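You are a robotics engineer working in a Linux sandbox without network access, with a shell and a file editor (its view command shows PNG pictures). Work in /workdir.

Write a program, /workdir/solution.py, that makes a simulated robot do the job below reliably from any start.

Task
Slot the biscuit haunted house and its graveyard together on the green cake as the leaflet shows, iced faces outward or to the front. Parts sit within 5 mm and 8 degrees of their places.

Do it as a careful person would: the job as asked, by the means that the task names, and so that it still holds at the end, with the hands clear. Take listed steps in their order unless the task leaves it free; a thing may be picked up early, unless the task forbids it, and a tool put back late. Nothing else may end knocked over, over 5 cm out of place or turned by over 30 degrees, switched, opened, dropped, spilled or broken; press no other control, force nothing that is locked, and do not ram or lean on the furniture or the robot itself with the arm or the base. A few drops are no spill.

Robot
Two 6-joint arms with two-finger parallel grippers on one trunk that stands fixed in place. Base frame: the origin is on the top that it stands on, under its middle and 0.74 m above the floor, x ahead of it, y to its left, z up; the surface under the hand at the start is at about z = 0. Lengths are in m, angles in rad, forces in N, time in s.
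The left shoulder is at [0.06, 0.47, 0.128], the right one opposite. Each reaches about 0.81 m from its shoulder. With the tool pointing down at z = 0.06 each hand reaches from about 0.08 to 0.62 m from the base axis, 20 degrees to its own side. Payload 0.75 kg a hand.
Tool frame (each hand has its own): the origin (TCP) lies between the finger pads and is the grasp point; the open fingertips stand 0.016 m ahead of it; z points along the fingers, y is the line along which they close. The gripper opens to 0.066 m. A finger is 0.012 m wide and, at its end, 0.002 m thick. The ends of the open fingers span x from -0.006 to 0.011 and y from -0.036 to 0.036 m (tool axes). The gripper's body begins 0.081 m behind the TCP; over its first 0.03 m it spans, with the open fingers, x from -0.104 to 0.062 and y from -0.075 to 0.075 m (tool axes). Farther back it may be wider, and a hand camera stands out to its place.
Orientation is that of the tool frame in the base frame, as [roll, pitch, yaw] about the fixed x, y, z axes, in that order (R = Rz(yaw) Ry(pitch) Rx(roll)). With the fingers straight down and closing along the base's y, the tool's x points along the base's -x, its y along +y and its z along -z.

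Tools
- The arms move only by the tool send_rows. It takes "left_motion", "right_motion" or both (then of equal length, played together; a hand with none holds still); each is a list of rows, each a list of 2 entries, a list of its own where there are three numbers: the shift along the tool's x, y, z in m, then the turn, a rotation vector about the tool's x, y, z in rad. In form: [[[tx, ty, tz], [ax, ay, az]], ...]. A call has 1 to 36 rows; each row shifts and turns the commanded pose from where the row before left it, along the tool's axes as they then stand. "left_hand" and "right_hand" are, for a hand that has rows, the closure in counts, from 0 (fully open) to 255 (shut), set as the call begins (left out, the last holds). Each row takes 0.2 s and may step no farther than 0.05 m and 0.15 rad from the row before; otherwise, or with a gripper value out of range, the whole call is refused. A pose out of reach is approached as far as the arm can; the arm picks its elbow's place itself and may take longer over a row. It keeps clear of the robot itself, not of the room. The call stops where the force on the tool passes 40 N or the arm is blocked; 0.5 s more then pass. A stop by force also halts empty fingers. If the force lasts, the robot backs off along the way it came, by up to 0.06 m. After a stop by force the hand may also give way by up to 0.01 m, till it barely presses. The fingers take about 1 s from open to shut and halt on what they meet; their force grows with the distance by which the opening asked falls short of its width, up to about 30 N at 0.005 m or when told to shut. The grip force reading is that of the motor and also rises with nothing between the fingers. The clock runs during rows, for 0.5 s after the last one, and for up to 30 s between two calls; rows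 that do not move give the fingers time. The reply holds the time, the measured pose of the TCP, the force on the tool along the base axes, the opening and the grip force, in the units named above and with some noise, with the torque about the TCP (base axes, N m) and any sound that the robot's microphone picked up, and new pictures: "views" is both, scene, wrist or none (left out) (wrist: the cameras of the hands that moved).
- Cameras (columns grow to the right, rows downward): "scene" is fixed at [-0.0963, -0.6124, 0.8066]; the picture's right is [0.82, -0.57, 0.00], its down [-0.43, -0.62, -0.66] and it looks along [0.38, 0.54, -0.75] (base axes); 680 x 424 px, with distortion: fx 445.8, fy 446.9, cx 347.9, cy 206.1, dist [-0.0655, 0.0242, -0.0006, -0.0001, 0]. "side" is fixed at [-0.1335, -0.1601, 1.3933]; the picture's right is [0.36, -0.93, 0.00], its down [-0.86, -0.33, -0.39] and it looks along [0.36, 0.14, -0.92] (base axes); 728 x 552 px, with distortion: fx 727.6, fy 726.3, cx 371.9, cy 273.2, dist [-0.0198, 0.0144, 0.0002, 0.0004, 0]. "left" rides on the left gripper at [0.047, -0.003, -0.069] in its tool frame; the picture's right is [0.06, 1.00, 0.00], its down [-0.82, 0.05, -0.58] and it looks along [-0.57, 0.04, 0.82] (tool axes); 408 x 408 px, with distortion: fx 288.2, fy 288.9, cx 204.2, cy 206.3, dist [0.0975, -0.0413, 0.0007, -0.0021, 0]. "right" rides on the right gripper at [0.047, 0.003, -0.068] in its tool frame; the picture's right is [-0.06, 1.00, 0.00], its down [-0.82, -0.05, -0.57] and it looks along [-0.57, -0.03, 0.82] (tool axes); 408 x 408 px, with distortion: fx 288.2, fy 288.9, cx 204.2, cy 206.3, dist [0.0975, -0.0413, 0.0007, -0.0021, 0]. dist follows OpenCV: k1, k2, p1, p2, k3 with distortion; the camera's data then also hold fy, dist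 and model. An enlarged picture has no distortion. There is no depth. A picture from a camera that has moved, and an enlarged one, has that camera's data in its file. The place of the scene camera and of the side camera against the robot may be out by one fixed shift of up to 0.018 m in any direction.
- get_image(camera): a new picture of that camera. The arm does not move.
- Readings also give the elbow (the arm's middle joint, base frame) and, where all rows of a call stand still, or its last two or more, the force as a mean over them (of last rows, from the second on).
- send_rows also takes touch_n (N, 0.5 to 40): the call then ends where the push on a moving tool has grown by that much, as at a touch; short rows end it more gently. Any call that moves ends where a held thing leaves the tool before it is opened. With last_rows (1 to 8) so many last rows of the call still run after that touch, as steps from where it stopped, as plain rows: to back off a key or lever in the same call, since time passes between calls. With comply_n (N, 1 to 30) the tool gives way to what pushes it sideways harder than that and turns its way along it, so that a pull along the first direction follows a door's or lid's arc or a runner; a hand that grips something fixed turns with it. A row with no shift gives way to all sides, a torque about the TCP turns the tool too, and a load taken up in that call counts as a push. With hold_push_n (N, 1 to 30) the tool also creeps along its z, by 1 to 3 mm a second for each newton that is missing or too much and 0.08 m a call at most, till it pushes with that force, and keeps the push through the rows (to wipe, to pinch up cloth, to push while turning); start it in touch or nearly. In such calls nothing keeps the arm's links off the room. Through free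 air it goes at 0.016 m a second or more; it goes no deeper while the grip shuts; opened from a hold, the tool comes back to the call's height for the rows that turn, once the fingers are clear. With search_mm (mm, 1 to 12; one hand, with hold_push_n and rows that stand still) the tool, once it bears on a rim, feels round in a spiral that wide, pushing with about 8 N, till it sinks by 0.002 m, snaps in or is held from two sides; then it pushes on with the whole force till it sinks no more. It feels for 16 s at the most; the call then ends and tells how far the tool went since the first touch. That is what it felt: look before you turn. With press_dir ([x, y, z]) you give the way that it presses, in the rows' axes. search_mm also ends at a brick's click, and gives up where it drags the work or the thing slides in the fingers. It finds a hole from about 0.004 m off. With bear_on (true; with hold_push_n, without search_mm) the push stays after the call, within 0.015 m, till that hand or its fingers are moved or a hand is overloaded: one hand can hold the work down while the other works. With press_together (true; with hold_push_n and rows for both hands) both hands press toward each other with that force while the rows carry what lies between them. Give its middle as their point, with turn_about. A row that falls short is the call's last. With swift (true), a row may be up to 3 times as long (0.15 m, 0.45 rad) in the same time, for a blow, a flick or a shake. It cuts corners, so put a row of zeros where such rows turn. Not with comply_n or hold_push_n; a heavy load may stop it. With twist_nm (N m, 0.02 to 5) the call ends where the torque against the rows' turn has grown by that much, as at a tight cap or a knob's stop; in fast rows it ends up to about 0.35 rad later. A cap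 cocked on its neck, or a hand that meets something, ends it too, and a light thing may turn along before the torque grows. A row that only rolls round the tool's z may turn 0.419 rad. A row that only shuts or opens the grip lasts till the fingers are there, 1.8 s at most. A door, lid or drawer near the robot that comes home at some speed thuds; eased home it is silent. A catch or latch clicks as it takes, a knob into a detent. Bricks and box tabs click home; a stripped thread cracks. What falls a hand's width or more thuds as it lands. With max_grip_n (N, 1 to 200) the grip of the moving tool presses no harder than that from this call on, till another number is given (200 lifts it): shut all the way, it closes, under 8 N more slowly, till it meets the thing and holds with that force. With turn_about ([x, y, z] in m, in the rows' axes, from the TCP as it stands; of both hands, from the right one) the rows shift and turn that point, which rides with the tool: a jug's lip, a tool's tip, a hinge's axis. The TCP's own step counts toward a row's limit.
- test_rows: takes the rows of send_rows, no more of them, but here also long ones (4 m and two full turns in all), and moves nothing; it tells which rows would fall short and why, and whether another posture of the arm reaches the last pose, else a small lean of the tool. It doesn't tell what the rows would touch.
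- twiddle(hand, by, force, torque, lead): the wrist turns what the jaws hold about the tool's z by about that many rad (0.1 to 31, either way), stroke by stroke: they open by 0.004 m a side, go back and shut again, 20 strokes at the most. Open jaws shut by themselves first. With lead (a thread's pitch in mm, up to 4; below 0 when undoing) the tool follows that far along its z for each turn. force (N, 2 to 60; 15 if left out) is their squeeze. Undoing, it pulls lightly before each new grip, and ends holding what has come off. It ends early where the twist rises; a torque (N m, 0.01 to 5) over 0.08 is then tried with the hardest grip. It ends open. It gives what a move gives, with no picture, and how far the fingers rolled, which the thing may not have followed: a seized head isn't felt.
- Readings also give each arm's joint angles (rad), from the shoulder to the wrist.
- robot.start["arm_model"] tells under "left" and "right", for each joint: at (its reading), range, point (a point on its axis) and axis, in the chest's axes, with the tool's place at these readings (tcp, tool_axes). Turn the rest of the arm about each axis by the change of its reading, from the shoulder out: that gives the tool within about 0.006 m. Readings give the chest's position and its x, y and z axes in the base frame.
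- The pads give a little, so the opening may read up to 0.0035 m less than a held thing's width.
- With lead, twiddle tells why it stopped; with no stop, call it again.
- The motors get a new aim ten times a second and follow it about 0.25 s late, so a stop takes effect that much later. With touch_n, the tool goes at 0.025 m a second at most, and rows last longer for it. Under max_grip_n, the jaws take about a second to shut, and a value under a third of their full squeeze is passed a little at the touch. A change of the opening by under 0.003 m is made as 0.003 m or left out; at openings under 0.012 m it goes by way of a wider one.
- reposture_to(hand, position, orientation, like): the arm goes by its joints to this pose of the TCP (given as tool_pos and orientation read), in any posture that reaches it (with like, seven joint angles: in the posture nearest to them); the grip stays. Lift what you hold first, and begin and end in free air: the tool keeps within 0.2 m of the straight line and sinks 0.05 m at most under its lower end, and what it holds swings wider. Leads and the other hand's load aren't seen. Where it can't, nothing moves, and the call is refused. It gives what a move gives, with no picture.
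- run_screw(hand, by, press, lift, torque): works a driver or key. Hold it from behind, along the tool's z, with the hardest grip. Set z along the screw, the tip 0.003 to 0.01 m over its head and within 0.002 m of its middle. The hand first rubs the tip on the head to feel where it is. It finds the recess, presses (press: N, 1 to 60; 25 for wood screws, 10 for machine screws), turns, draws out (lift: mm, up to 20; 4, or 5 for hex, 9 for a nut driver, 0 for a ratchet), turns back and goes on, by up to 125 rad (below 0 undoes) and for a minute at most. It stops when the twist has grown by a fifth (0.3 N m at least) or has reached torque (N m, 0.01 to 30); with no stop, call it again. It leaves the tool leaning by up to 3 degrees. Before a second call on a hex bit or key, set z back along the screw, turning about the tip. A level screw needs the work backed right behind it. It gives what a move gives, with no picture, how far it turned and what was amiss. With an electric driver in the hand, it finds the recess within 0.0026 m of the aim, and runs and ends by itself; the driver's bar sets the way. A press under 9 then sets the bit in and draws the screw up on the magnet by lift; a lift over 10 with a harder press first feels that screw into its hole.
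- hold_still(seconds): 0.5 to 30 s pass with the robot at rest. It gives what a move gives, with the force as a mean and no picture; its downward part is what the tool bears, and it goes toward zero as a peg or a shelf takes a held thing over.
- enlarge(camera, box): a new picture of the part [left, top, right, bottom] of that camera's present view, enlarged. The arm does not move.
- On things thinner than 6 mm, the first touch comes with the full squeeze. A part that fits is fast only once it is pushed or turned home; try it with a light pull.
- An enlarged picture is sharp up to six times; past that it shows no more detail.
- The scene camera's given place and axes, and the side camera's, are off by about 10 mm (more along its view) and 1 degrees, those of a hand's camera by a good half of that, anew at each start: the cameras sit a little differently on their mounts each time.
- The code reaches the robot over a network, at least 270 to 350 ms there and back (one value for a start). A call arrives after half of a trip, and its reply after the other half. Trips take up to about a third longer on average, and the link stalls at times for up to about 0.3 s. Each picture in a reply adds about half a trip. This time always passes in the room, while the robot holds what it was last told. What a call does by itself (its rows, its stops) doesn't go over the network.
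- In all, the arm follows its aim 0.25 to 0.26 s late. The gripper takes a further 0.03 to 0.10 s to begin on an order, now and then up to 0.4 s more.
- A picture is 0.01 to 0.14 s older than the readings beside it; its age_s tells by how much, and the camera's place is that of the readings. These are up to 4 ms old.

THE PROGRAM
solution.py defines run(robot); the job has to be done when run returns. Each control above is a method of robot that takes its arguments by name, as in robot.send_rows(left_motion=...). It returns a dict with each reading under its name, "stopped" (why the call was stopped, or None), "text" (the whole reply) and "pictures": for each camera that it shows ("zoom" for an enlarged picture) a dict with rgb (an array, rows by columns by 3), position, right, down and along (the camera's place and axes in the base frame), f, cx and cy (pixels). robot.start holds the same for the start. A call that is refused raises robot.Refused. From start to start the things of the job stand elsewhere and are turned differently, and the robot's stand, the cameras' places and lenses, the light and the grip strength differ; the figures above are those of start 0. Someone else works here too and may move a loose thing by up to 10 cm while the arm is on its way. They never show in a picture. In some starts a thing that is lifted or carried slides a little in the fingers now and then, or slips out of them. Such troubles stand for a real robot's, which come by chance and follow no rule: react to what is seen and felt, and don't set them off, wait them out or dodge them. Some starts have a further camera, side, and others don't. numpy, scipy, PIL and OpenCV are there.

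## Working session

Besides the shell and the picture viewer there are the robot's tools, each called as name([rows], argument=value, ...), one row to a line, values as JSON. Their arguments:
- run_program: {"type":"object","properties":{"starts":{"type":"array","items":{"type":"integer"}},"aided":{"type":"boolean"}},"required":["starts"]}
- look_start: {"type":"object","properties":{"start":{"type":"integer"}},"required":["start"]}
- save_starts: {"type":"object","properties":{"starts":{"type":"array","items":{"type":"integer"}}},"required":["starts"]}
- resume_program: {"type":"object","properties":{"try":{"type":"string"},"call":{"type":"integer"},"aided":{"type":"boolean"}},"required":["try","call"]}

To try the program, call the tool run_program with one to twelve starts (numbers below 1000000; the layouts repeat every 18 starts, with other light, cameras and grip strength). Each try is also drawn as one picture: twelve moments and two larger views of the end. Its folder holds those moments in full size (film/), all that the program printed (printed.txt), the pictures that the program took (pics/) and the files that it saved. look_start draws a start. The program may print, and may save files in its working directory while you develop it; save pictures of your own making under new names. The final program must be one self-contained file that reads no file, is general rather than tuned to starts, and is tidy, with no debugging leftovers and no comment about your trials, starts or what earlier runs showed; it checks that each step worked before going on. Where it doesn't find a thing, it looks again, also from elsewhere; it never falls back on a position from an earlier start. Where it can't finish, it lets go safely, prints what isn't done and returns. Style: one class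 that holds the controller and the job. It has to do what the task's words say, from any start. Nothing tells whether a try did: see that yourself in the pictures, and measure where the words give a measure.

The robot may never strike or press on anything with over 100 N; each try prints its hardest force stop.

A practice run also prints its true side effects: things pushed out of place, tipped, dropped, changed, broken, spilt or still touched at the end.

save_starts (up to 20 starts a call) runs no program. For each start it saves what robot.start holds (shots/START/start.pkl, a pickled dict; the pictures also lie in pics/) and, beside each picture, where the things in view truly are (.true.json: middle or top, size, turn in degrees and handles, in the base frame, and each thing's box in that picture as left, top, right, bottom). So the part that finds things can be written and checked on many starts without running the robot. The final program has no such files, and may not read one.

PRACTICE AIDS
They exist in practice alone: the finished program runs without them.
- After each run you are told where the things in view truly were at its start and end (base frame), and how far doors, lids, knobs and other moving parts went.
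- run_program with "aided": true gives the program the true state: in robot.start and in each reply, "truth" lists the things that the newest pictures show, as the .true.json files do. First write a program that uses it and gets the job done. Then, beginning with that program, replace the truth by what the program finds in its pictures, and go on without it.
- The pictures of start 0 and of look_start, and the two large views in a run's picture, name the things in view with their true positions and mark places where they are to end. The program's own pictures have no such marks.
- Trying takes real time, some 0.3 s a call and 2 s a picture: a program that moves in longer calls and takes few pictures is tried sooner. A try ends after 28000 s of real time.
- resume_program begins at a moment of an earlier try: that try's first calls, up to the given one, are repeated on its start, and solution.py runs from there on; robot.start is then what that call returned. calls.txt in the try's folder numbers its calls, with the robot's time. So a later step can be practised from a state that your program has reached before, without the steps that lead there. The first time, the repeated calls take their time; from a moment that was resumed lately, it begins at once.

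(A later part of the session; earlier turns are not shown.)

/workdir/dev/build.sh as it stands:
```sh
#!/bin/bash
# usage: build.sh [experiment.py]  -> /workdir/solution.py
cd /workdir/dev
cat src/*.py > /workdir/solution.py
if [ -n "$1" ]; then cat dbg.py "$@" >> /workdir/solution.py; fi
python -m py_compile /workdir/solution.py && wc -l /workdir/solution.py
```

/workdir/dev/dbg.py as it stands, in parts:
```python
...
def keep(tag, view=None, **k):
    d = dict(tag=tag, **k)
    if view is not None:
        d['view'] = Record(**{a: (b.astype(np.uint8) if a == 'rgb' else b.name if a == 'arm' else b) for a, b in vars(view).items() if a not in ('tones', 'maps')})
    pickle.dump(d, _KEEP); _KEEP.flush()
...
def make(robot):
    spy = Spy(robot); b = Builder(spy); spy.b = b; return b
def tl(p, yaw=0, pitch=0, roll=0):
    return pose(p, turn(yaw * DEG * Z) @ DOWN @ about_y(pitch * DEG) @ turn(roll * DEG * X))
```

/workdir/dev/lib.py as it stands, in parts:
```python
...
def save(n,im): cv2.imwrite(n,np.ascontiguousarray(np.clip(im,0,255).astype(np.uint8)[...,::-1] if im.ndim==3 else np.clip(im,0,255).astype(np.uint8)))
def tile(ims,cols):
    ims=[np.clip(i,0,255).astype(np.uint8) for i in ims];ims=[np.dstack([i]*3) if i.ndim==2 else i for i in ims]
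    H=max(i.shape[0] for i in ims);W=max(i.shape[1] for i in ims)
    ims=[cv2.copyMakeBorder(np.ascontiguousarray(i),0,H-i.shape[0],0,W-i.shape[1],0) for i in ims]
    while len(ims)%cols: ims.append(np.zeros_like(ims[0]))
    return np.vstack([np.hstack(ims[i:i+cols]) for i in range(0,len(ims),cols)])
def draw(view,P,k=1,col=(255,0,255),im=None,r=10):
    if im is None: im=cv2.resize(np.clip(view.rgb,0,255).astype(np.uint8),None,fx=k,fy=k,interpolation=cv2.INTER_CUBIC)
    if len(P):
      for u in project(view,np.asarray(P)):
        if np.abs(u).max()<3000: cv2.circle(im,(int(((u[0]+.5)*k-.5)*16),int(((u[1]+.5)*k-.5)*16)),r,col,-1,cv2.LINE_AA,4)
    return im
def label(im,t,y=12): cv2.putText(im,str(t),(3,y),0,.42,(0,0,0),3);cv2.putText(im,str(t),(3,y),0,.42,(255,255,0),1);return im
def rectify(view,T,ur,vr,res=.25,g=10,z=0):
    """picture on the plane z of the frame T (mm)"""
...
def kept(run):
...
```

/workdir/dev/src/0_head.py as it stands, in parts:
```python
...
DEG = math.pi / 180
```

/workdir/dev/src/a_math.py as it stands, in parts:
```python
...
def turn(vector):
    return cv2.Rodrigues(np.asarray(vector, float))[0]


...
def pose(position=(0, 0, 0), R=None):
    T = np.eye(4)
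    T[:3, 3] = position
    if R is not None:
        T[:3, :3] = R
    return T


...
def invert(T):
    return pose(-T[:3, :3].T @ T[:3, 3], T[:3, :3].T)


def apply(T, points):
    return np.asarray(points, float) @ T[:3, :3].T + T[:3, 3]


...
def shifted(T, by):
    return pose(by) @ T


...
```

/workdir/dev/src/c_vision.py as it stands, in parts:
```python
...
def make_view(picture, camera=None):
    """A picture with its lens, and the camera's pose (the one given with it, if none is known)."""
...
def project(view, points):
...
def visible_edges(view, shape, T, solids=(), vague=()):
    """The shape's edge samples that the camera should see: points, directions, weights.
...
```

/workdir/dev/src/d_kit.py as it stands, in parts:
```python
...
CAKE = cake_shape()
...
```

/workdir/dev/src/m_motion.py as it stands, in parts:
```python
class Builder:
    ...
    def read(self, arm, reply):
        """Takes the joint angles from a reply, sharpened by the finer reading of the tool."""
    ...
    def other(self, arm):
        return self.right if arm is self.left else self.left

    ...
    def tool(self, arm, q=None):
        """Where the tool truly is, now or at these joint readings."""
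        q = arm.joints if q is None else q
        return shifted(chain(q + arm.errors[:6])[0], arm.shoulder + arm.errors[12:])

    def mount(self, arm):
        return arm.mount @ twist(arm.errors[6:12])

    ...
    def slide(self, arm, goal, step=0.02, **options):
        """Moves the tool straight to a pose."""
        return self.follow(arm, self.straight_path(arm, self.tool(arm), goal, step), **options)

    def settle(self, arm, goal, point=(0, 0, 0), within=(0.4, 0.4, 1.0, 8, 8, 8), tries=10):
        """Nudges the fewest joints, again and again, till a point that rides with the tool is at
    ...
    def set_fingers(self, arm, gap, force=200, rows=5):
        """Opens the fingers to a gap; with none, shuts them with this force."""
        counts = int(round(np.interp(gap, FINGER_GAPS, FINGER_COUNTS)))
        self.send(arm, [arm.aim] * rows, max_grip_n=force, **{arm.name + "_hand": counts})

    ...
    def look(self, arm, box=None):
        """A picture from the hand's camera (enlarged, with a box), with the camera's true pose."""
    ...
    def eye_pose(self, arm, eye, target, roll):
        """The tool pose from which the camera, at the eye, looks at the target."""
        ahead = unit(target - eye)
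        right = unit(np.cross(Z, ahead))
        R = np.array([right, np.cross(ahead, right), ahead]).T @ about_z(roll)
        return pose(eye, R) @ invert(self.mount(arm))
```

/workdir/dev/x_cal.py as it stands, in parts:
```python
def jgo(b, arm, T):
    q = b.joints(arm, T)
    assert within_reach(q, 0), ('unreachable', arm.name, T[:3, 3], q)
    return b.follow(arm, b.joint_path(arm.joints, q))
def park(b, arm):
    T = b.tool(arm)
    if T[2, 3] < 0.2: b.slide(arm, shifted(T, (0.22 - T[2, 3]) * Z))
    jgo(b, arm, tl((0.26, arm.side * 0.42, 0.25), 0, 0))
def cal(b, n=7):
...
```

```bash
cd /workdir/dev; cat > /tmp/t.py <<'EOF'
import sys;sys.path.insert(0,'/workdir/dev')
from lib import *
K=kept('009_start2');ims=[]
for d in [K[0]]+K[14:19]:
    v=d['view'];T=d['fit'].pose
    P,_,_=visible_edges(v,CAKE,T);ims.append(label(draw(v,apply(T,P),1),round(d['fit'].support,2)))
save('/tmp/a.png',tile(ims,3))
EOF
python /tmp/t.py
```

```text
(no output)
```

View /tmp/a.png

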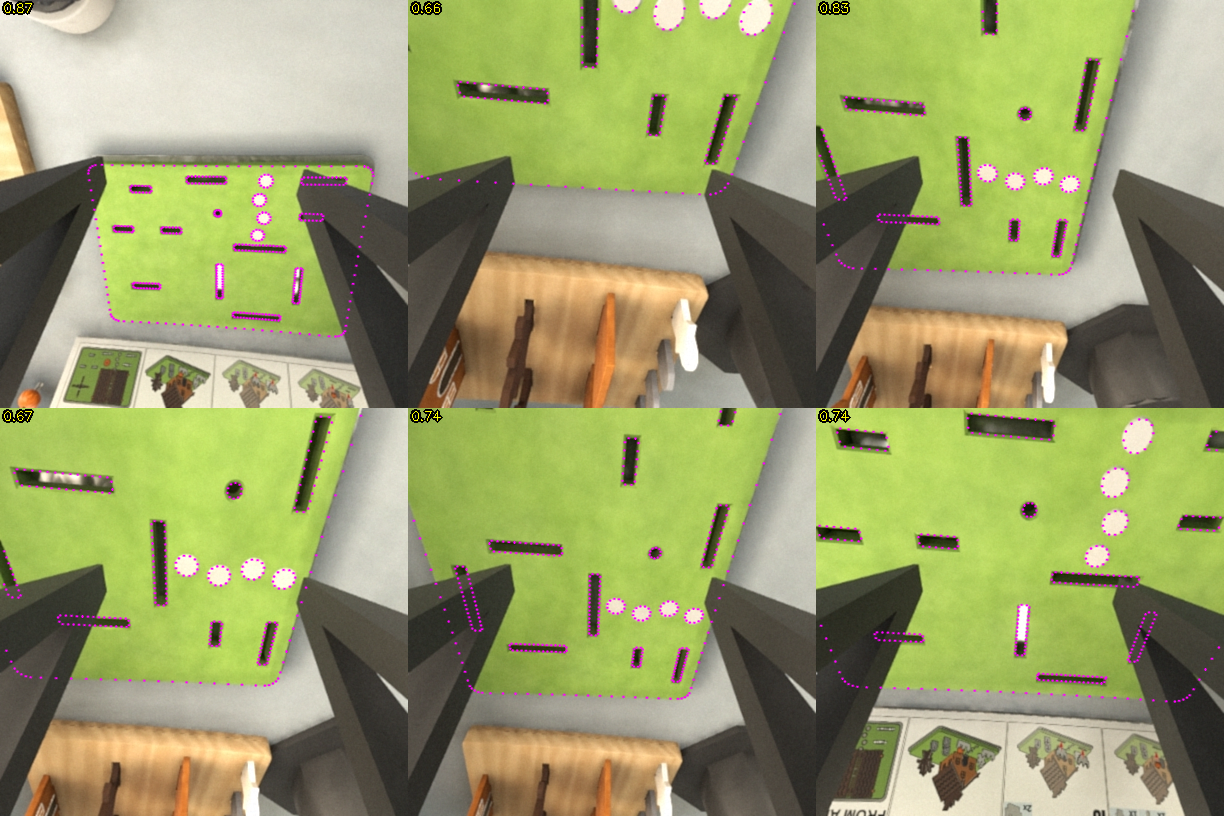

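```bash
cd /workdir/dev; cat > x2.py <<'EOF'
def aimpose(b, arm, eye, target, roll=0, up=16):
    T = b.eye_pose(arm, np.array(eye, float), np.array(target, float), roll * DEG)
    return T @ b.mount(arm) @ pose((0, 0, 0), turn(-up * DEG * X)) @ invert(b.mount(arm))
def zoom(b, arm, P, size, tag, **k):
    v = b.last_view
    v.pose = b.tool(arm) @ b.mount(arm)
    c = project(v, np.array(P, float)); c = np.clip(c, size / 2, 408 - size / 2)
    z = b.look(arm, [c[0] - size / 2, c[1] - size / 2, c[0] + size / 2, c[1] + size / 2]); keep(tag, z, **k); return z
def run(robot):
    b = make(robot); cal(b, 6); truth = robot.start['truth']
    truth = truth['things'] if isinstance(truth, dict) else truth
    arm = b.left
    for eye in ((-.15, .02, .13), (-.09, .02, .15), (-.1, .12, .12)):
        T = aimpose(b, arm, apply(b.cake, eye), apply(b.cake, (-.07, .02, 0)), 0 if eye[1] < .1 else 0)
        jgo(b, arm, shifted(T, .06 * Z)); b.slide(arm, T)
        v = b.look(arm); keep('slots', v, cake=b.cake); b.last_view = make_view(robot.start['pictures'][arm.name])
        for P in ((-.092, .055, 0), (-.05, .025, 0), (-.094, -.05, 0)): zoom(b, arm, apply(b.cake, P), 110, 'slotzoom', cake=b.cake)
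        b.slide(arm, shifted(T, .06 * Z))
    park(b, arm)
    for holder in b.arms:
        obs = b.other(holder); s = holder.side
        spot = np.array([.26, .06 * s + .03, .29])
        b.last_view = make_view(robot.start['pictures'][obs.name])
        O = aimpose(b, obs, spot + (0, -.25 * s, -.03), spot + (0, 0, -.04))
        if s > 0:
            O2 = aimpose(b, obs, spot + (0, -.3 * s, .03), spot + (0, 0, .03))
            jgo(b, obs, O2)
            for yaw, gap in ((0, 0), (90, 0), (90, .066), (-90, .03), (45, .03)):
                jgo(b, holder, tl(spot + (0, 0, -.04), -yaw)); b.set_fingers(holder, gap)
                keep('hand', b.look(obs), tool=b.tool(holder), gap=holder.gap)
                zoom(b, obs, spot + (0, 0, -.015), 136, 'handzoom', tool=b.tool(holder), gap=holder.gap)
        jgo(b, obs, O)
        done = set()
        for t in truth:
            c = np.array(t['centre'])
            if c[1] * s < 0 or t['name'] in done or 'pumpkin' in t['name']: continue
            done.add(t['name']); top = t['centre'][2] + t['size'][2] / 2
            deep = .024 if 'gable' in t['name'] or 'front' in t['name'] else .016 if 'bat' in t['name'] else .01
            if 'split' in t['name']: c = c + (0, -.012, 0)
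            G = tl((c[0], c[1], top - deep), t['yaw'] + (0 if s > 0 else 180))
            b.set_fingers(holder, .024)
            jgo(b, holder, shifted(G, (.27 - G[2, 3]) * Z)); b.slide(holder, shifted(G, .04 * Z)); b.settle(holder, shifted(G, .04 * Z), within=(1, 1, 2, 10, 10, 10))
            keep('above', b.look(holder), name=t['name'], truth=t)
            b.slide(holder, G, step=.01); b.settle(holder, G, within=(1, 1, 1, 10, 10, 10))
            b.set_fingers(holder, 0, force=12, rows=7); G = b.tool(holder)
            b.note('grip', t['name'], holder.gap, b.robot.last[holder.name + '_grasp_force'])
            b.slide(holder, shifted(G, .025 * Z), step=.006); b.slide(holder, shifted(G, (.3 - G[2, 3]) * Z))
            jgo(b, holder, tl(spot, 0))
            b.note('carried', holder.gap)
            zoom(b, obs, spot + (0, 0, deep - t['size'][2] / 2), max(90, max(t['size']) * 1150 + 50), 'part', name=t['name'], tool=b.tool(holder), grasp=G, truth=t)
            keep('own', b.look(holder), name=t['name'], tool=b.tool(holder))
            jgo(b, holder, shifted(G, (.3 - G[2, 3]) * Z)); b.slide(holder, shifted(G, .02 * Z))
            b.settle(holder, shifted(G, .02 * Z), (0, 0, top - deep))
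            b.slide(holder, shifted(G, .002 * Z), step=.004)
            b.note('back', (b.tool(holder)[:3, 3] - G[:3, 3]) * 1e3, b.robot.last[holder.name + '_force'])
            b.set_fingers(holder, .024); b.slide(holder, shifted(G, .04 * Z), step=.01); b.slide(holder, shifted(G, (.27 - G[2, 3]) * Z))
        park(b, holder); park(b, obs)
EOF
./build.sh x_cal.py x2.py
```

```text
857 /workdir/solution.py
```

run_program(starts=[0], aided=true)

```text
start 0: the program crashed; ended at 738 s after 247 calls; force stops 0; side effects: hh front broken; hh side0 broken; hh ghost broken; hh grave0 broken; hh back is still touched; picture: runs/010_start0/film.png
truly, at the start (base frame, m): gingerbread house front middle [0.432, 0.345, 0.078], turned -91.0 degrees; gingerbread side wall middle [0.283, 0.41, 0.047], turned -91.0 degrees; gingerbread side wall middle [0.281, 0.286, 0.047], turned -91.0 degrees; split tree biscuit middle [0.358, 0.406, 0.057], turned -91.0 degrees; pointed tree biscuit middle [0.356, 0.286, 0.055], turned -91.0 degrees; ghost biscuit middle [0.211, 0.257, 0.041], turned -91.0 degrees; gravestone biscuit middle [0.214, 0.445, 0.035], turned -91.0 degrees; gravestone biscuit middle [0.213, 0.383, 0.035], turned -91.0 degrees; gravestone biscuit middle [0.212, 0.321, 0.035], turned -91.0 degrees; plain gingerbread gable middle [0.45, -0.32, 0.078], turned -90.0 degrees; bat biscuit middle [0.285, -0.32, 0.041], turned -90.0 degrees; roof biscuit middle [0.34, -0.32, 0.053], turned -90.0 degrees; roof biscuit middle [0.395, -0.32, 0.053], turned -90.0 degrees; sugar pumpkin middle [0.304, -0.503, 0.023], turned -19.0 degrees; fence biscuit middle [0.23, -0.235, 0.032], turned -90.0 degrees; fence biscuit middle [0.23, -0.328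, 0.032], turned -90.0 degrees
truly, at the end (base frame, m): gingerbread house front middle [0.417, 0.345, 0.077], turned -91.0 degrees; gingerbread side wall middle [0.287, 0.409, 0.047], turned -91.0 degrees; gingerbread side wall middle [0.283, 0.285, 0.047], turned -91.0 degrees; split tree biscuit middle [0.361, 0.406, 0.057], turned -91.0 degrees; pointed tree biscuit middle [0.359, 0.286, 0.055], turned -91.0 degrees; ghost biscuit middle [0.214, 0.256, 0.041], turned -91.0 degrees; gravestone biscuit middle [0.217, 0.444, 0.035], turned -89.0 degrees; gravestone biscuit middle [0.215, 0.382, 0.035], turned -91.0 degrees; gravestone biscuit middle [0.214, 0.32, 0.035], turned -91.0 degrees; plain gingerbread gable middle [0.453, -0.321, 0.258], turned -90.0 degrees; bat biscuit middle [0.285, -0.32, 0.041], turned -90.0 degrees; roof biscuit middle [0.34, -0.32, 0.053], turned -90.0 degrees; roof biscuit middle [0.395, -0.32, 0.053], turned -90.0 degrees; sugar pumpkin middle [0.304, -0.503, 0.023], turned -19.0 degrees; fence biscuit middle [0.23, -0.235, 0.032], turned -90.0 degrees; fence biscuit middle [0.23, -0.328, 0.032], turned -90.0 degrees
Traceback (most recent call last):
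  File "solution.py", line 848, in run
    jgo(b, holder, tl(spot, 0))
    ~~~^^^^^^^^^^^^^^^^^^^^^^^^
  File "solution.py", line 763, in jgo
    assert within_reach(q, 0), ('unreachable', arm.name, T[:3, 3], q)
           ~~~~~~~~~~~~^^^^^^
AssertionError: ('unreachable', 'right', array([ 0.26, -0.03,  0.29]), array([1.15, 0.63, 0.4 , 0.01, 2.07, 1.13]))
```

```bash
cd /workdir/runs; grep -v "miss\|cake\|errors" 010_start0/log.txt | awk '/settle/{l=$0;next}{if(l)print l;l="";print}' | cut -c1-220; grep errors 010_start0/log.txt | tail -1; tail -30 010_start0/calls.txt | cut -c1-200 | head -8; cat 010_start0/printed.txt | head -20
cd ../dev; cat > /tmp/t.py <<'EOF'
import sys;sys.path.insert(0,'/workdir/dev')
from lib import *
K=kept('010_start0')
save('/tmp/a.png',tile([d['view'].rgb for d in K if d['tag']=='part']+[d['view'].rgb for d in K if d['tag']=='own'],4))
EOF
python /tmp/t.py
```

```text
89 settle left 0 [-0.01  0.86  0.91 -1.82 -1.51 -1.03]
90 grip gingerbread house front 0.0027 12.1
94 carried 0.0027
105 settle left 6 [-0.1   0.26  0.49 -0.05 -0.14  2.59]
106 back [ 2.81 -0.57 10.84] [-2.7, 1.1, 6.5]
115 settle left 1 [-0.08  0.66  0.51  0.32  2.08  3.89]
116 grip gingerbread side wall 0.002 13.3
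120 carried 0.002
128 settle left 3 [ 0.14  0.15 -0.07  0.6  -1.62  4.5 ]
129 back [1.62 0.4  4.21] [2.8, -1.1, 11.4]
139 settle left 1 [ 0.38  0.68 -0.04  1.45 -0.18  1.62]
140 grip split tree biscuit 0.0039 10.4
144 carried 0.0039
149 settle left 0 [-0.35  0.26 -0.41  0.09  1.16  2.84]
150 back [-0.5   1.04  2.49] [0.8, -0.4, -0.5]
160 settle left 1 [-0.43 -0.4  -0.22  2.19 -2.99 -1.81]
161 grip pointed tree biscuit 0.0035 12.2
164 carried 0.0035
178 settle left 10 [-0.26  0.16 -0.16  3.7   5.3   3.53]
179 back [-0.06  0.48  4.17] [4.9, -1.6, 2.2]
188 settle left 1 [-0.23  0.04 -0.81  1.3   2.12 -0.93]
189 grip ghost biscuit 0.002 13.2
192 carried 0.002
201 settle left 5 [ 0.11 -0.01 -0.17  2.5   2.95  2.19]
202 back [ 1.48 -1.77  4.96] [-0.3, 0.0, 6.4]
214 settle left 3 [-0.56  0.1  -0.32  0.51  1.19  1.25]
215 grip gravestone biscuit 0.002 13.1
219 carried 0.002
227 settle left 3 [ 0.23  0.21  0.17  1.95  1.25 -4.45]
228 back [ 1.3  -0.37  2.34] [3.8, -1.7, 1.7]
244 settle right 4 [ 1.    0.2   0.99  2.75 -7.16  1.25]
245 grip plain gingerbread gable 0.0031 12.9
34 errors [-3.36  1.7  -1.46 -7.32 36.17  9.16  1.73  0.32 -1.04 -1.14 -4.83 -3.4   0.16  0.79  0.53] [377.08  44.19  21.31] -0.141 [0.98 0.82 1.09 0.63 1.37 1.08 0.7  0.97 0.62 0.41 0.65 0.77]
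218 646.6 s send_rows
219 648.0 s send_rows
220 648.4 s enlarge
221 648.9 s get_image
222 657.1 s send_rows
223 658.5 s send_rows
224 664.2 s send_rows
225 665.8 s send_rows
Traceback (most recent call last):
  File "solution.py", line 848, in run
    jgo(b, holder, tl(spot, 0))
    ~~~^^^^^^^^^^^^^^^^^^^^^^^^
  File "solution.py", line 763, in jgo
    assert within_reach(q, 0), ('unreachable', arm.name, T[:3, 3], q)
           ~~~~~~~~~~~~^^^^^^
AssertionError: ('unreachable', 'right', array([ 0.26, -0.03,  0.29]), array([1.15, 0.63, 0.4 , 0.01, 2.07, 1.13]))
```

View /tmp/a.png

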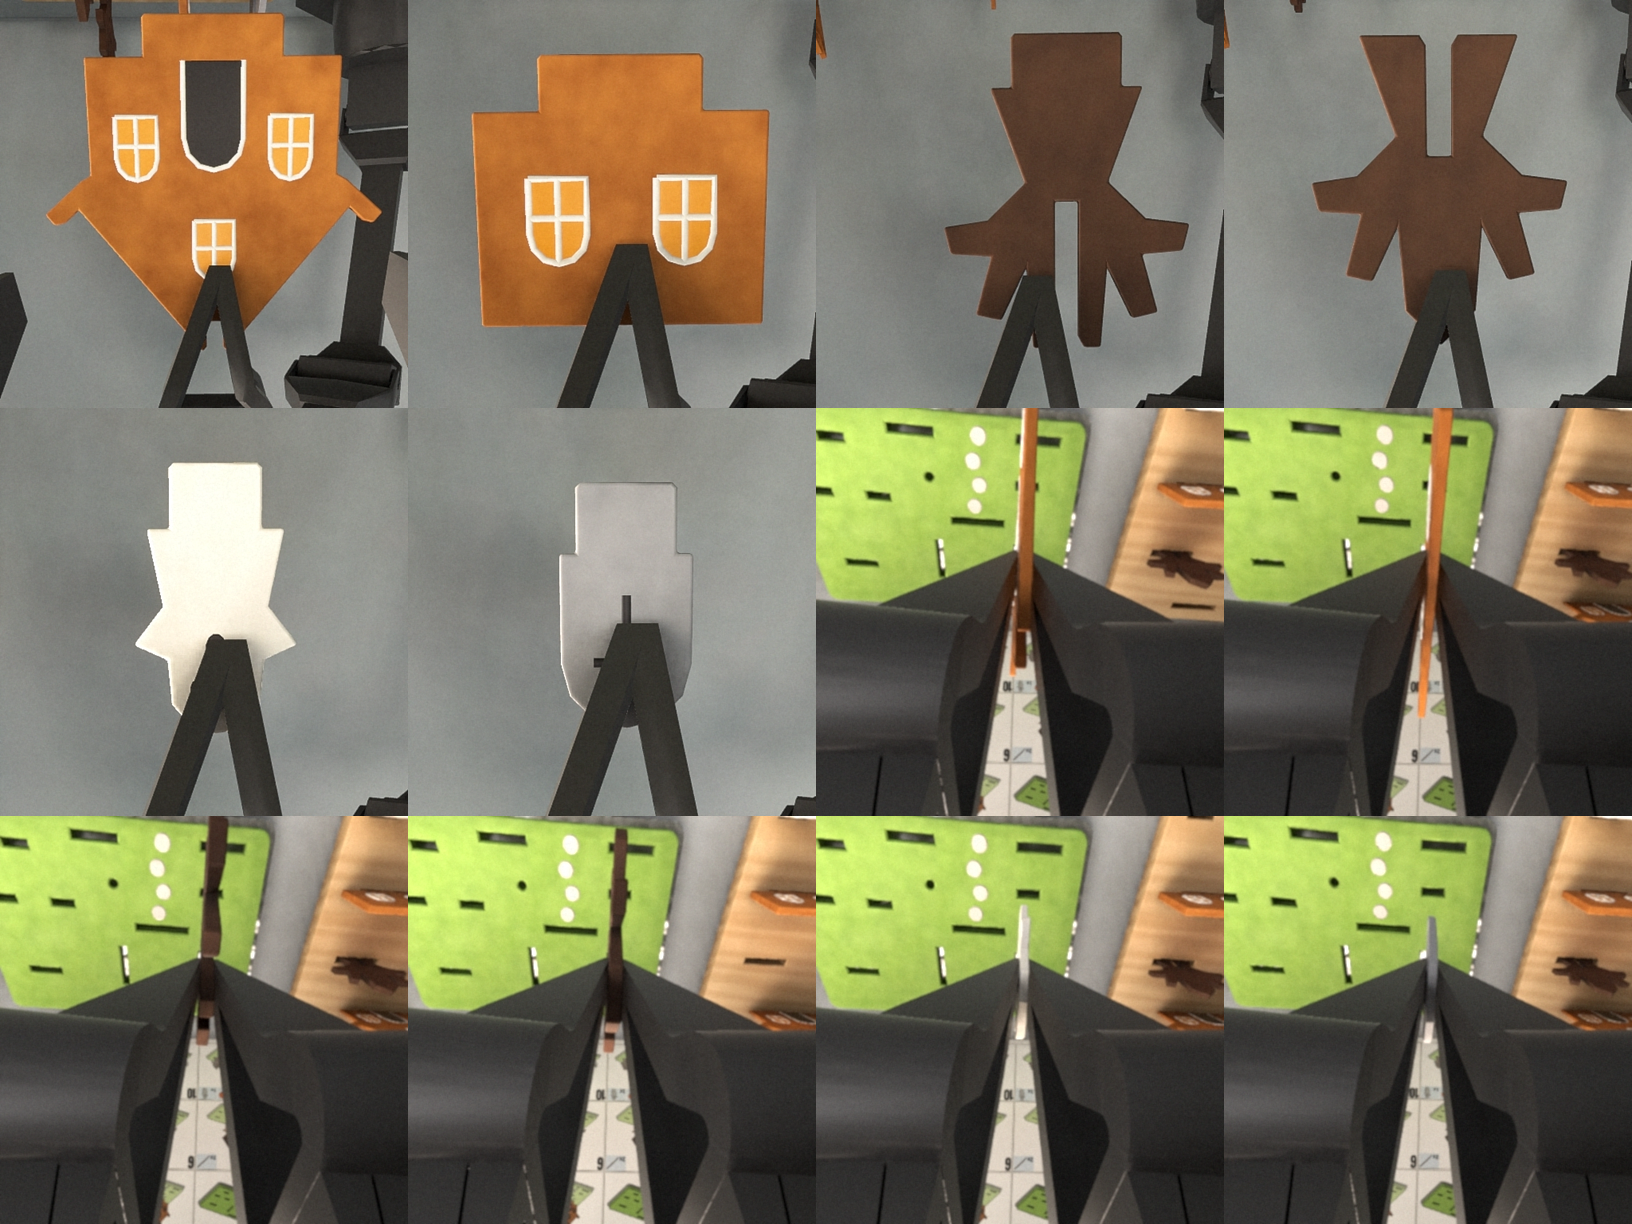

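View /workdir/runs/010_start0/film.png

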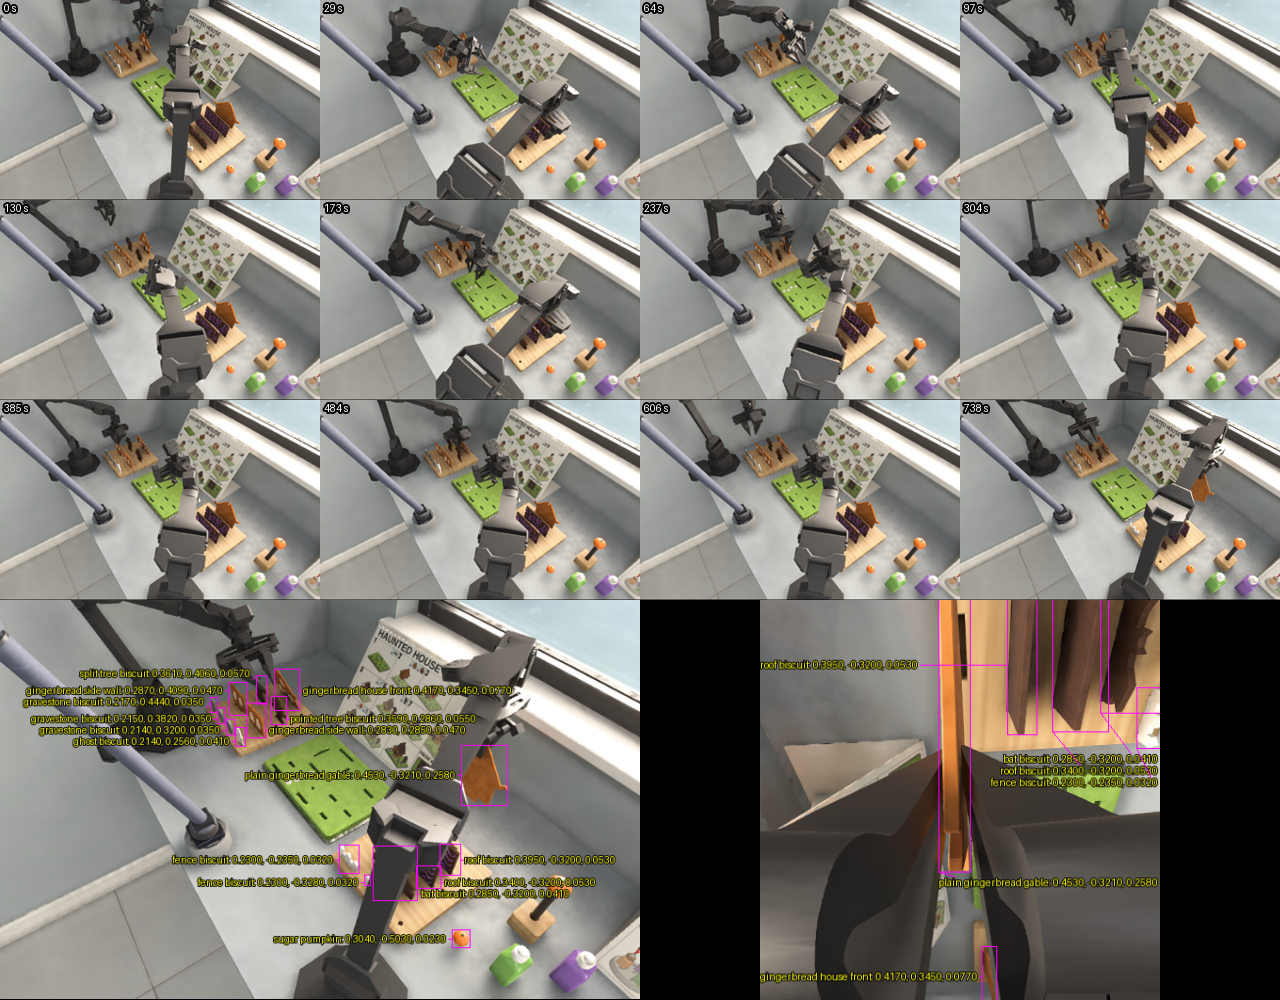

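```bash
cd /workdir/dev; cat > /tmp/t.py <<'EOF'
import sys;sys.path.insert(0,'/workdir/dev')
from lib import *
K=kept('010_start0')
H=[d for d in K if d['tag']=='hand'];Zm=[d for d in K if d['tag']=='handzoom']
XZ=np.array([[1,0,0,0],[0,0,1,0],[0,-1,0,0],[0,0,0,1.]]);YZ=np.array([[0,0,-1,0],[1,0,0,0],[0,-1,0,0],[0,0,0,1.]])
a=[rectify(H[0]['view'],H[0]['tool']@XZ,(-130,100),(-25,230),.45,10),rectify(H[1]['view'],H[1]['tool']@YZ,(-110,110),(-25,230),.45,10),rectify(H[2]['view'],H[2]['tool']@YZ,(-110,110),(-25,230),.45,10)]
b=[rectify(Zm[0]['view'],Zm[0]['tool']@XZ,(-50,50),(-25,70),.2,10),rectify(Zm[1]['view'],Zm[1]['tool']@YZ,(-50,50),(-25,70),.2,10),rectify(Zm[3]['view'],Zm[3]['tool']@YZ,(-50,50),(-25,70),.2,10)]
g=lambda i:255*(i/255.)**.6
save('/tmp/a.png',g(tile(a+b,3)));print([d['gap'] for d in H])
S=[d for d in K if d['tag']=='slotzoom']
save('/tmp/b.png',tile([d['view'].rgb for d in S[:8]],4))
EOF
python /tmp/t.py
```

```text
[0.0, 0.0, 0.0659, 0.03, 0.03]
```

View /tmp/a.png

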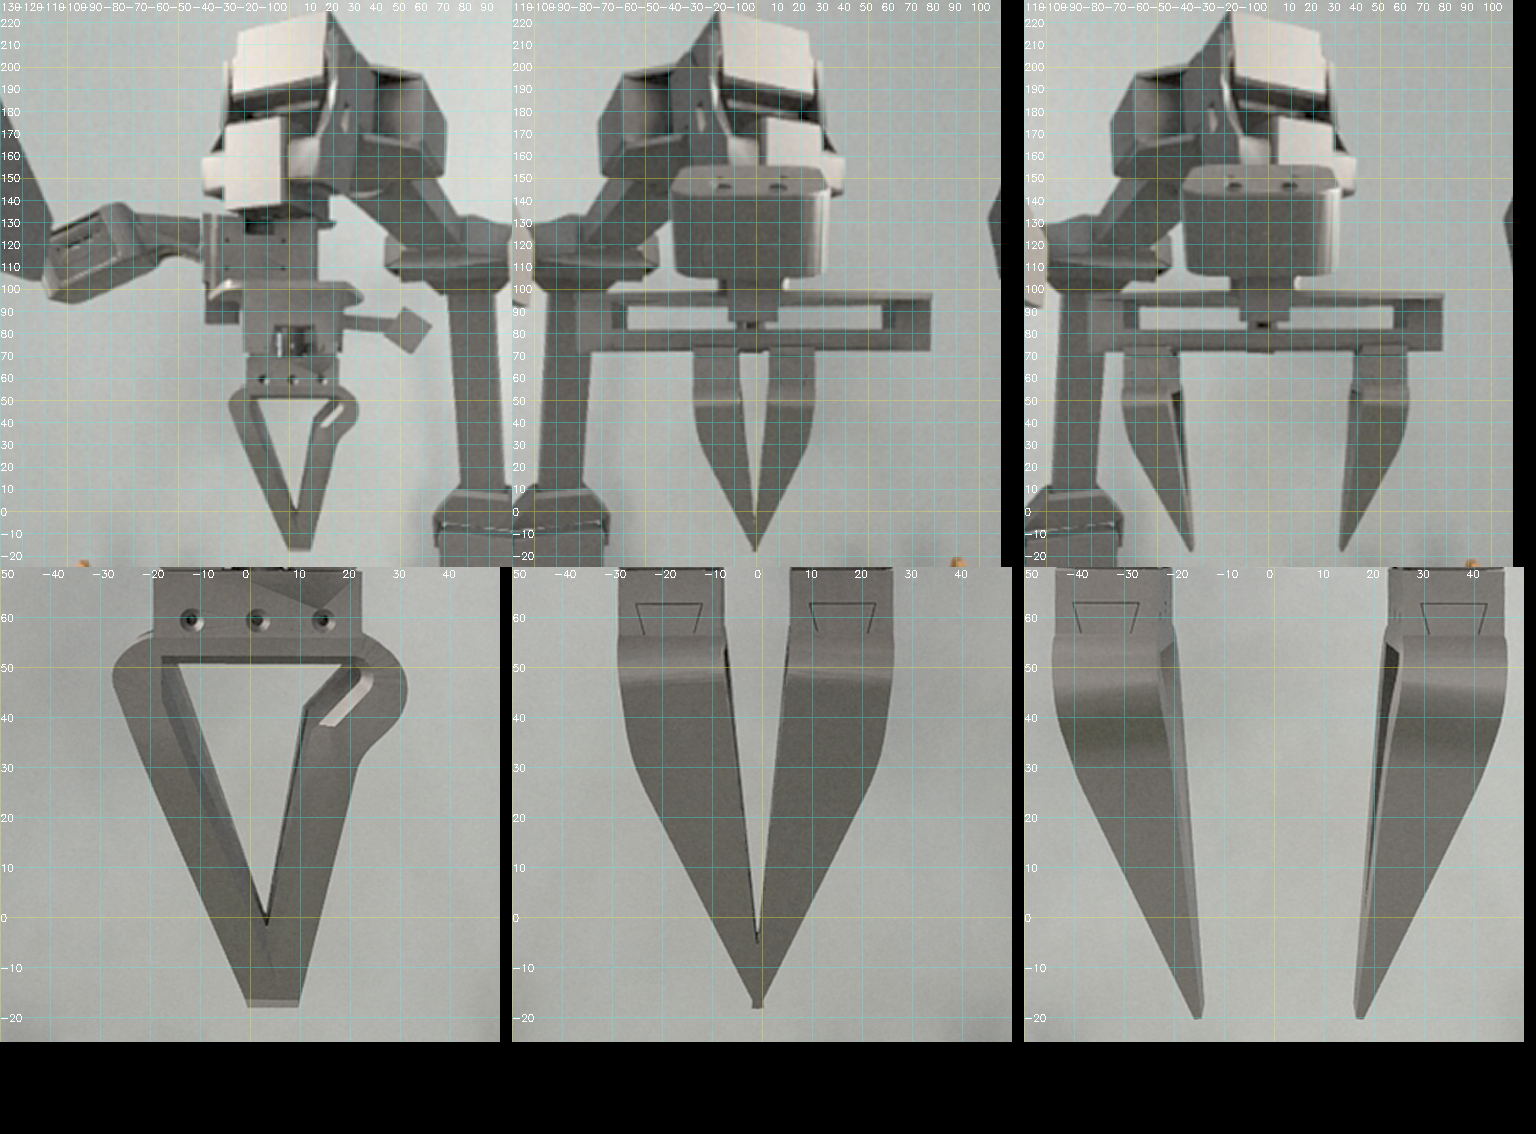

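View /tmp/b.png

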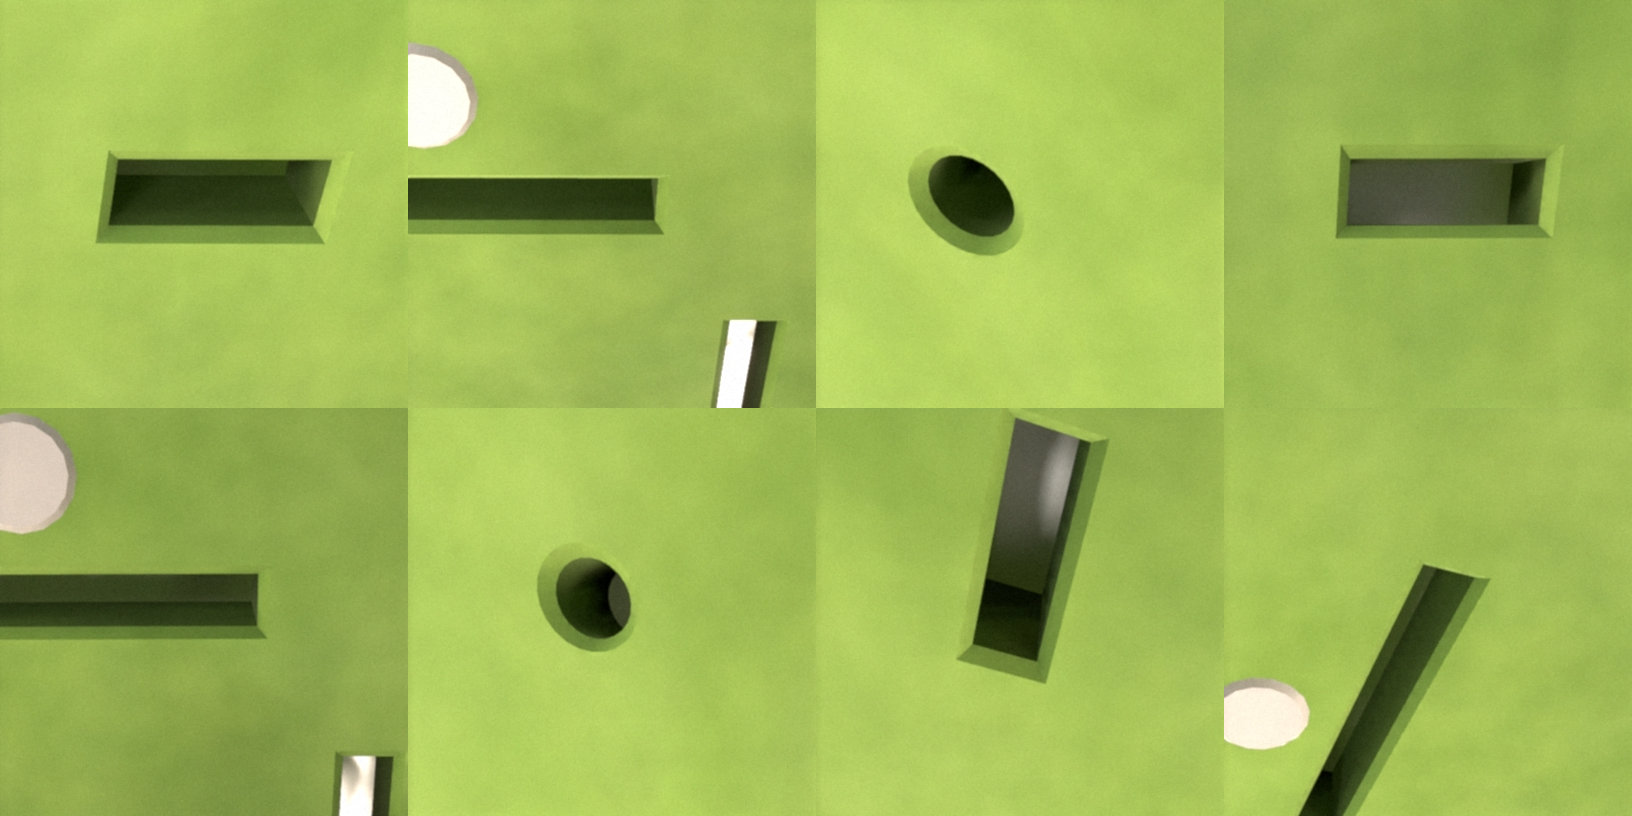

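```bash
cd /workdir/dev; cat >> x_cal.py <<'EOF'
def fast(b, n=6):
    import os
    st = b.robot.start
    key = '/workdir/dev/cals/%s.pkl' % '_'.join('%.4f' % v for v in st['left_tool_pos'] + st['pictures']['scene']['position'] .__class__(st['pictures']['scene']['position'])[:1]) if isinstance(st['pictures']['scene']['position'], list) else '/workdir/dev/cals/%.4f_%.4f.pkl' % (st['left_tool_pos'][0], st['pictures']['scene']['position'][0])
    if os.path.exists(key):
        b.left.errors, b.right.errors, b.cake = pickle.load(open(key, 'rb'))
        for arm in b.arms: park(b, arm)
    else:
        cal(b, n)
        try: pickle.dump((b.left.errors, b.right.errors, b.cake), open(key, 'wb'))
        except Exception as e: print(e)
def extra(b):
    return [l for l in b.robot.last['text'].split('\n') if not any(l.startswith(k) for k in ('left_', 'right_', 'time', 'chest'))]
def things(robot):
    t = robot.start['truth']; return t['things'] if isinstance(t, dict) else t
EOF
python - <<'EOF'
import re
s=open('/workdir/dev/x_cal.py').read()
s=re.sub(r"    key = .*\n","    key = '/workdir/dev/cals/%.4f_%.4f.pkl' % (st['left_tool_pos'][0], st['pictures']['scene']['position'][0])\n",s)
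open('/workdir/dev/x_cal.py','w').write(s)
EOF
mkdir -p cals; chmod 777 cals
cat > x3.py <<'EOF'
def run(robot):
    b = make(robot); fast(b)
    F = {'front': [4], 'wall': [6, 7.5], 'split': [14], 'pointed': [17], 'ghost': [9], 'grave': [3, 10.5, 5], 'plain': [7.5], 'bat': [6], 'roof': [7.5, 10], 'fence': [2, 7]}
    for t in things(robot):
        k = [k for k in F if k in t['name']]
        if not k: continue
        f = F[k[0]].pop(0); c = np.array(t['centre']); holder = b.left if c[1] > 0 else b.right; s = holder.side
        top = c[2] + t['size'][2] / 2
        deep = .016 if 'gable' in t['name'] or 'front' in t['name'] else .016 if 'bat' in t['name'] else .006
        if 'split' in t['name']: c = c + (0, -.012, 0); deep = .012
        G = tl((c[0], c[1], top - deep), t['yaw'] + (0 if s > 0 else 180))
        b.set_fingers(holder, .02)
        b.slide(holder, shifted(G, (.19 - G[2, 3]) * Z)); b.slide(holder, G, step=.015); b.settle(holder, G, within=(1, 1, 1, 10, 10, 10))
        o = []
        for i in range(4):
            b.set_fingers(holder, 0, force=f, rows=2); o.append((holder.gap, b.robot.last[holder.name + '_grasp_force'], extra(b)))
        G = b.tool(holder); b.note('grip', t['name'], t['centre'], f, o)
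        b.set_fingers(holder, .02); b.slide(holder, shifted(G, (.19 - G[2, 3]) * Z))
EOF
./build.sh x_cal.py x3.py
```

```text
833 /workdir/solution.py
```

run_program(starts=[0], aided=true)

```text
start 0: the program ran to its end; ended at 530 s after 202 calls; force stops 0; side effects: hh trunk broken; hh grave2 broken; picture: runs/011_start0/film.png
truly, at the start (base frame, m): gingerbread house front middle [0.432, 0.345, 0.078], turned -91.0 degrees; gingerbread side wall middle [0.283, 0.41, 0.047], turned -91.0 degrees; gingerbread side wall middle [0.281, 0.286, 0.047], turned -91.0 degrees; split tree biscuit middle [0.358, 0.406, 0.057], turned -91.0 degrees; pointed tree biscuit middle [0.356, 0.286, 0.055], turned -91.0 degrees; ghost biscuit middle [0.211, 0.257, 0.041], turned -91.0 degrees; gravestone biscuit middle [0.214, 0.445, 0.035], turned -91.0 degrees; gravestone biscuit middle [0.213, 0.383, 0.035], turned -91.0 degrees; gravestone biscuit middle [0.212, 0.321, 0.035], turned -91.0 degrees; plain gingerbread gable middle [0.45, -0.32, 0.078], turned -90.0 degrees; bat biscuit middle [0.285, -0.32, 0.041], turned -90.0 degrees; roof biscuit middle [0.34, -0.32, 0.053], turned -90.0 degrees; roof biscuit middle [0.395, -0.32, 0.053], turned -90.0 degrees; sugar pumpkin middle [0.304, -0.503, 0.023], turned -19.0 degrees; fence biscuit middle [0.23, -0.235, 0.032], turned -90.0 degrees; fence biscuit middle [0.23, -0.328, 0.032], turned -90.0 degrees
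truly, at the end (base frame, m): gingerbread house front middle [0.435, 0.345, 0.078], turned -91.0 degrees; gingerbread side wall middle [0.287, 0.41, 0.047], turned -91.0 degrees; gingerbread side wall middle [0.285, 0.285, 0.047], turned -91.0 degrees; split tree biscuit middle [0.362, 0.406, 0.057], turned -91.0 degrees; pointed tree biscuit middle [0.36, 0.286, 0.055], turned -91.0 degrees; ghost biscuit middle [0.214, 0.256, 0.041], turned -91.0 degrees; gravestone biscuit middle [0.216, 0.444, 0.035], turned -91.0 degrees; gravestone biscuit middle [0.216, 0.382, 0.035], turned -91.0 degrees; gravestone biscuit middle [0.215, 0.32, 0.035], turned -91.0 degrees; plain gingerbread gable middle [0.455, -0.321, 0.078], turned -90.0 degrees; bat biscuit middle [0.288, -0.319, 0.037], turned -90.0 degrees; roof biscuit middle [0.344, -0.32, 0.053], turned -90.0 degrees; roof biscuit middle [0.4, -0.32, 0.053], turned -90.0 degrees; sugar pumpkin middle [0.304, -0.503, 0.023], turned -19.0 degrees; fence biscuit middle [0.234, -0.235, 0.032], turned -90.0 degrees; fence biscuit middle [0.235, -0.328, 0.032], turned -90.0 degrees
```

```bash
cd /workdir/runs; grep grip 011_start0/log.txt | cut -c1-330; ls ../dev/cals
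```

```text
46 grip gingerbread house front [0.432, 0.345, 0.078] 4 [(0.0059, 4.5, ["left joints allow a turn about the tool's z of: [1.745, -4.189]"]), (0.0059, 4.4, ["left joints allow a turn about the tool's z of: [1.745, -4.189]"]), (0.0059, 4.4, ["left joints allow a turn about the tool's z of: [1.745, -4.189]"]), (0.0059, 4.4, ["left 
56 grip gingerbread side wall [0.283, 0.41, 0.047] 6 [(0.0035, 7.5, ["left joints allow a turn about the tool's z of: [1.571, -4.363]"]), (0.0035, 7.1, ["left joints allow a turn about the tool's z of: [1.571, -4.363]"]), (0.0035, 7.6, ["left joints allow a turn about the tool's z of: [1.571, -4.363]"]), (0.0035, 7.4, ["left joi
66 grip gingerbread side wall [0.281, 0.286, 0.047] 7.5 [(0.0035, 13.2, ["left joints allow a turn about the tool's z of: [2.094, -3.84]"]), (0.0035, 12.8, ["left joints allow a turn about the tool's z of: [2.094, -3.84]"]), (0.0035, 13.0, ["left joints allow a turn about the tool's z of: [2.094, -3.84]"]), (0.0035, 12.9, ["left
77 grip split tree biscuit [0.358, 0.406, 0.057] 14 [(0.002, 28.6, ["left joints allow a turn about the tool's z of: [1.571, -4.363]"]), (0.002, 15.9, ["left joints allow a turn about the tool's z of: [1.571, -4.363]"]), (0.002, 15.4, ["left joints allow a turn about the tool's z of: [1.571, -4.363]"]), (0.002, 16.2, ["left join
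87 grip pointed tree biscuit [0.356, 0.286, 0.055] 17 [(0.0023, 18.0, ["left joints allow a turn about the tool's z of: [1.92, -4.014]"]), (0.0023, 18.4, ["left joints allow a turn about the tool's z of: [1.92, -4.014]"]), (0.0023, 18.4, ["left joints allow a turn about the tool's z of: [1.92, -4.014]"]), (0.0023, 18.0, ["left j
96 grip ghost biscuit [0.211, 0.257, 0.041] 9 [(0.0031, 12.9, ["left joints allow a turn about the tool's z of: [2.269, -3.665]"]), (0.0031, 13.0, ["left joints allow a turn about the tool's z of: [2.269, -3.665]"]), (0.0031, 12.9, ["left joints allow a turn about the tool's z of: [2.269, -3.665]"]), (0.0031, 13.1, ["left joints
108 grip gravestone biscuit [0.214, 0.445, 0.035] 3 [(0.0059, 3.5, ["left joints allow a turn about the tool's z of: [1.571, -4.363]", 'hardest press of base, trunk or arm so far: 32 N', 'stops so far: 1']), (0.0059, 3.4, ["left joints allow a turn about the tool's z of: [1.571, -4.363]", 'hardest press of base, trunk or arm so 
118 grip gravestone biscuit [0.213, 0.383, 0.035] 10.5 [(0.0031, 13.0, ["left joints allow a turn about the tool's z of: [1.92, -4.014]", 'hardest press of base, trunk or arm so far: 35 N', 'stops so far: 2']), (0.0031, 13.0, ["left joints allow a turn about the tool's z of: [1.92, -4.014]", 'hardest press of base, trunk or arm 
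128 grip gravestone biscuit [0.212, 0.321, 0.035] 5 [(0.0027, 7.0, ["left joints allow a turn about the tool's z of: [2.094, -3.84]", 'hardest press of base, trunk or arm so far: 44 N', 'stops so far: 4']), (0.0027, 7.8, ["left joints allow a turn about the tool's z of: [2.094, -3.84]", 'hardest press of base, trunk or arm so fa
139 grip plain gingerbread gable [0.45, -0.32, 0.078] 7.5 [(0.0039, 11.0, ["right joints allow a turn about the tool's z of: [4.189, -1.745]", 'hardest press of base, trunk or arm so far: 45 N', 'stops so far: 5']), (0.0039, 10.6, ["right joints allow a turn about the tool's z of: [4.189, -1.745]", 'hardest press of base, trunk 
156 grip bat biscuit [0.285, -0.32, 0.041] 6 [(0.0062, 6.3, ["right joints allow a turn about the tool's z of: [4.014, -1.92]", 'hardest press of base, trunk or arm so far: 45 N', 'stops so far: 5']), (0.0062, 6.2, ["right joints allow a turn about the tool's z of: [4.014, -1.92]", 'hardest press of base, trunk or arm so far: 45
166 grip roof biscuit [0.34, -0.32, 0.053] 7.5 [(0.0047, 8.6, ["right joints allow a turn about the tool's z of: [4.014, -1.92]", 'hardest press of base, trunk or arm so far: 45 N', 'stops so far: 5']), (0.0047, 8.2, ["right joints allow a turn about the tool's z of: [4.014, -1.92]", 'hardest press of base, trunk or arm so far: 
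177 grip roof biscuit [0.395, -0.32, 0.053] 10 [(0.0031, 9.8, ["right joints allow a turn about the tool's z of: [4.189, -1.745]", 'hardest press of base, trunk or arm so far: 45 N', 'stops so far: 5']), (0.0031, 10.1, ["right joints allow a turn about the tool's z of: [4.189, -1.745]", 'hardest press of base, trunk or arm so fa
190 grip fence biscuit [0.23, -0.235, 0.032] 2 [(0.0062, 3.5, ["right joints allow a turn about the tool's z of: [3.665, -2.443]", 'hardest press of base, trunk or arm so far: 45 N', 'stops so far: 5']), (0.0062, 4.3, ["right joints allow a turn about the tool's z of: [3.665, -2.443]", 'hardest press of base, trunk or arm so far
200 grip fence biscuit [0.23, -0.328, 0.032] 7 [(0.0043, 6.8, ["right joints allow a turn about the tool's z of: [3.84, -2.094]", 'hardest press of base, trunk or arm so far: 45 N', 'stops so far: 5']), (0.0043, 7.1, ["right joints allow a turn about the tool's z of: [3.84, -2.094]", 'hardest press of base, trunk or arm so far: 
0.3781_-0.0963.pkl
```

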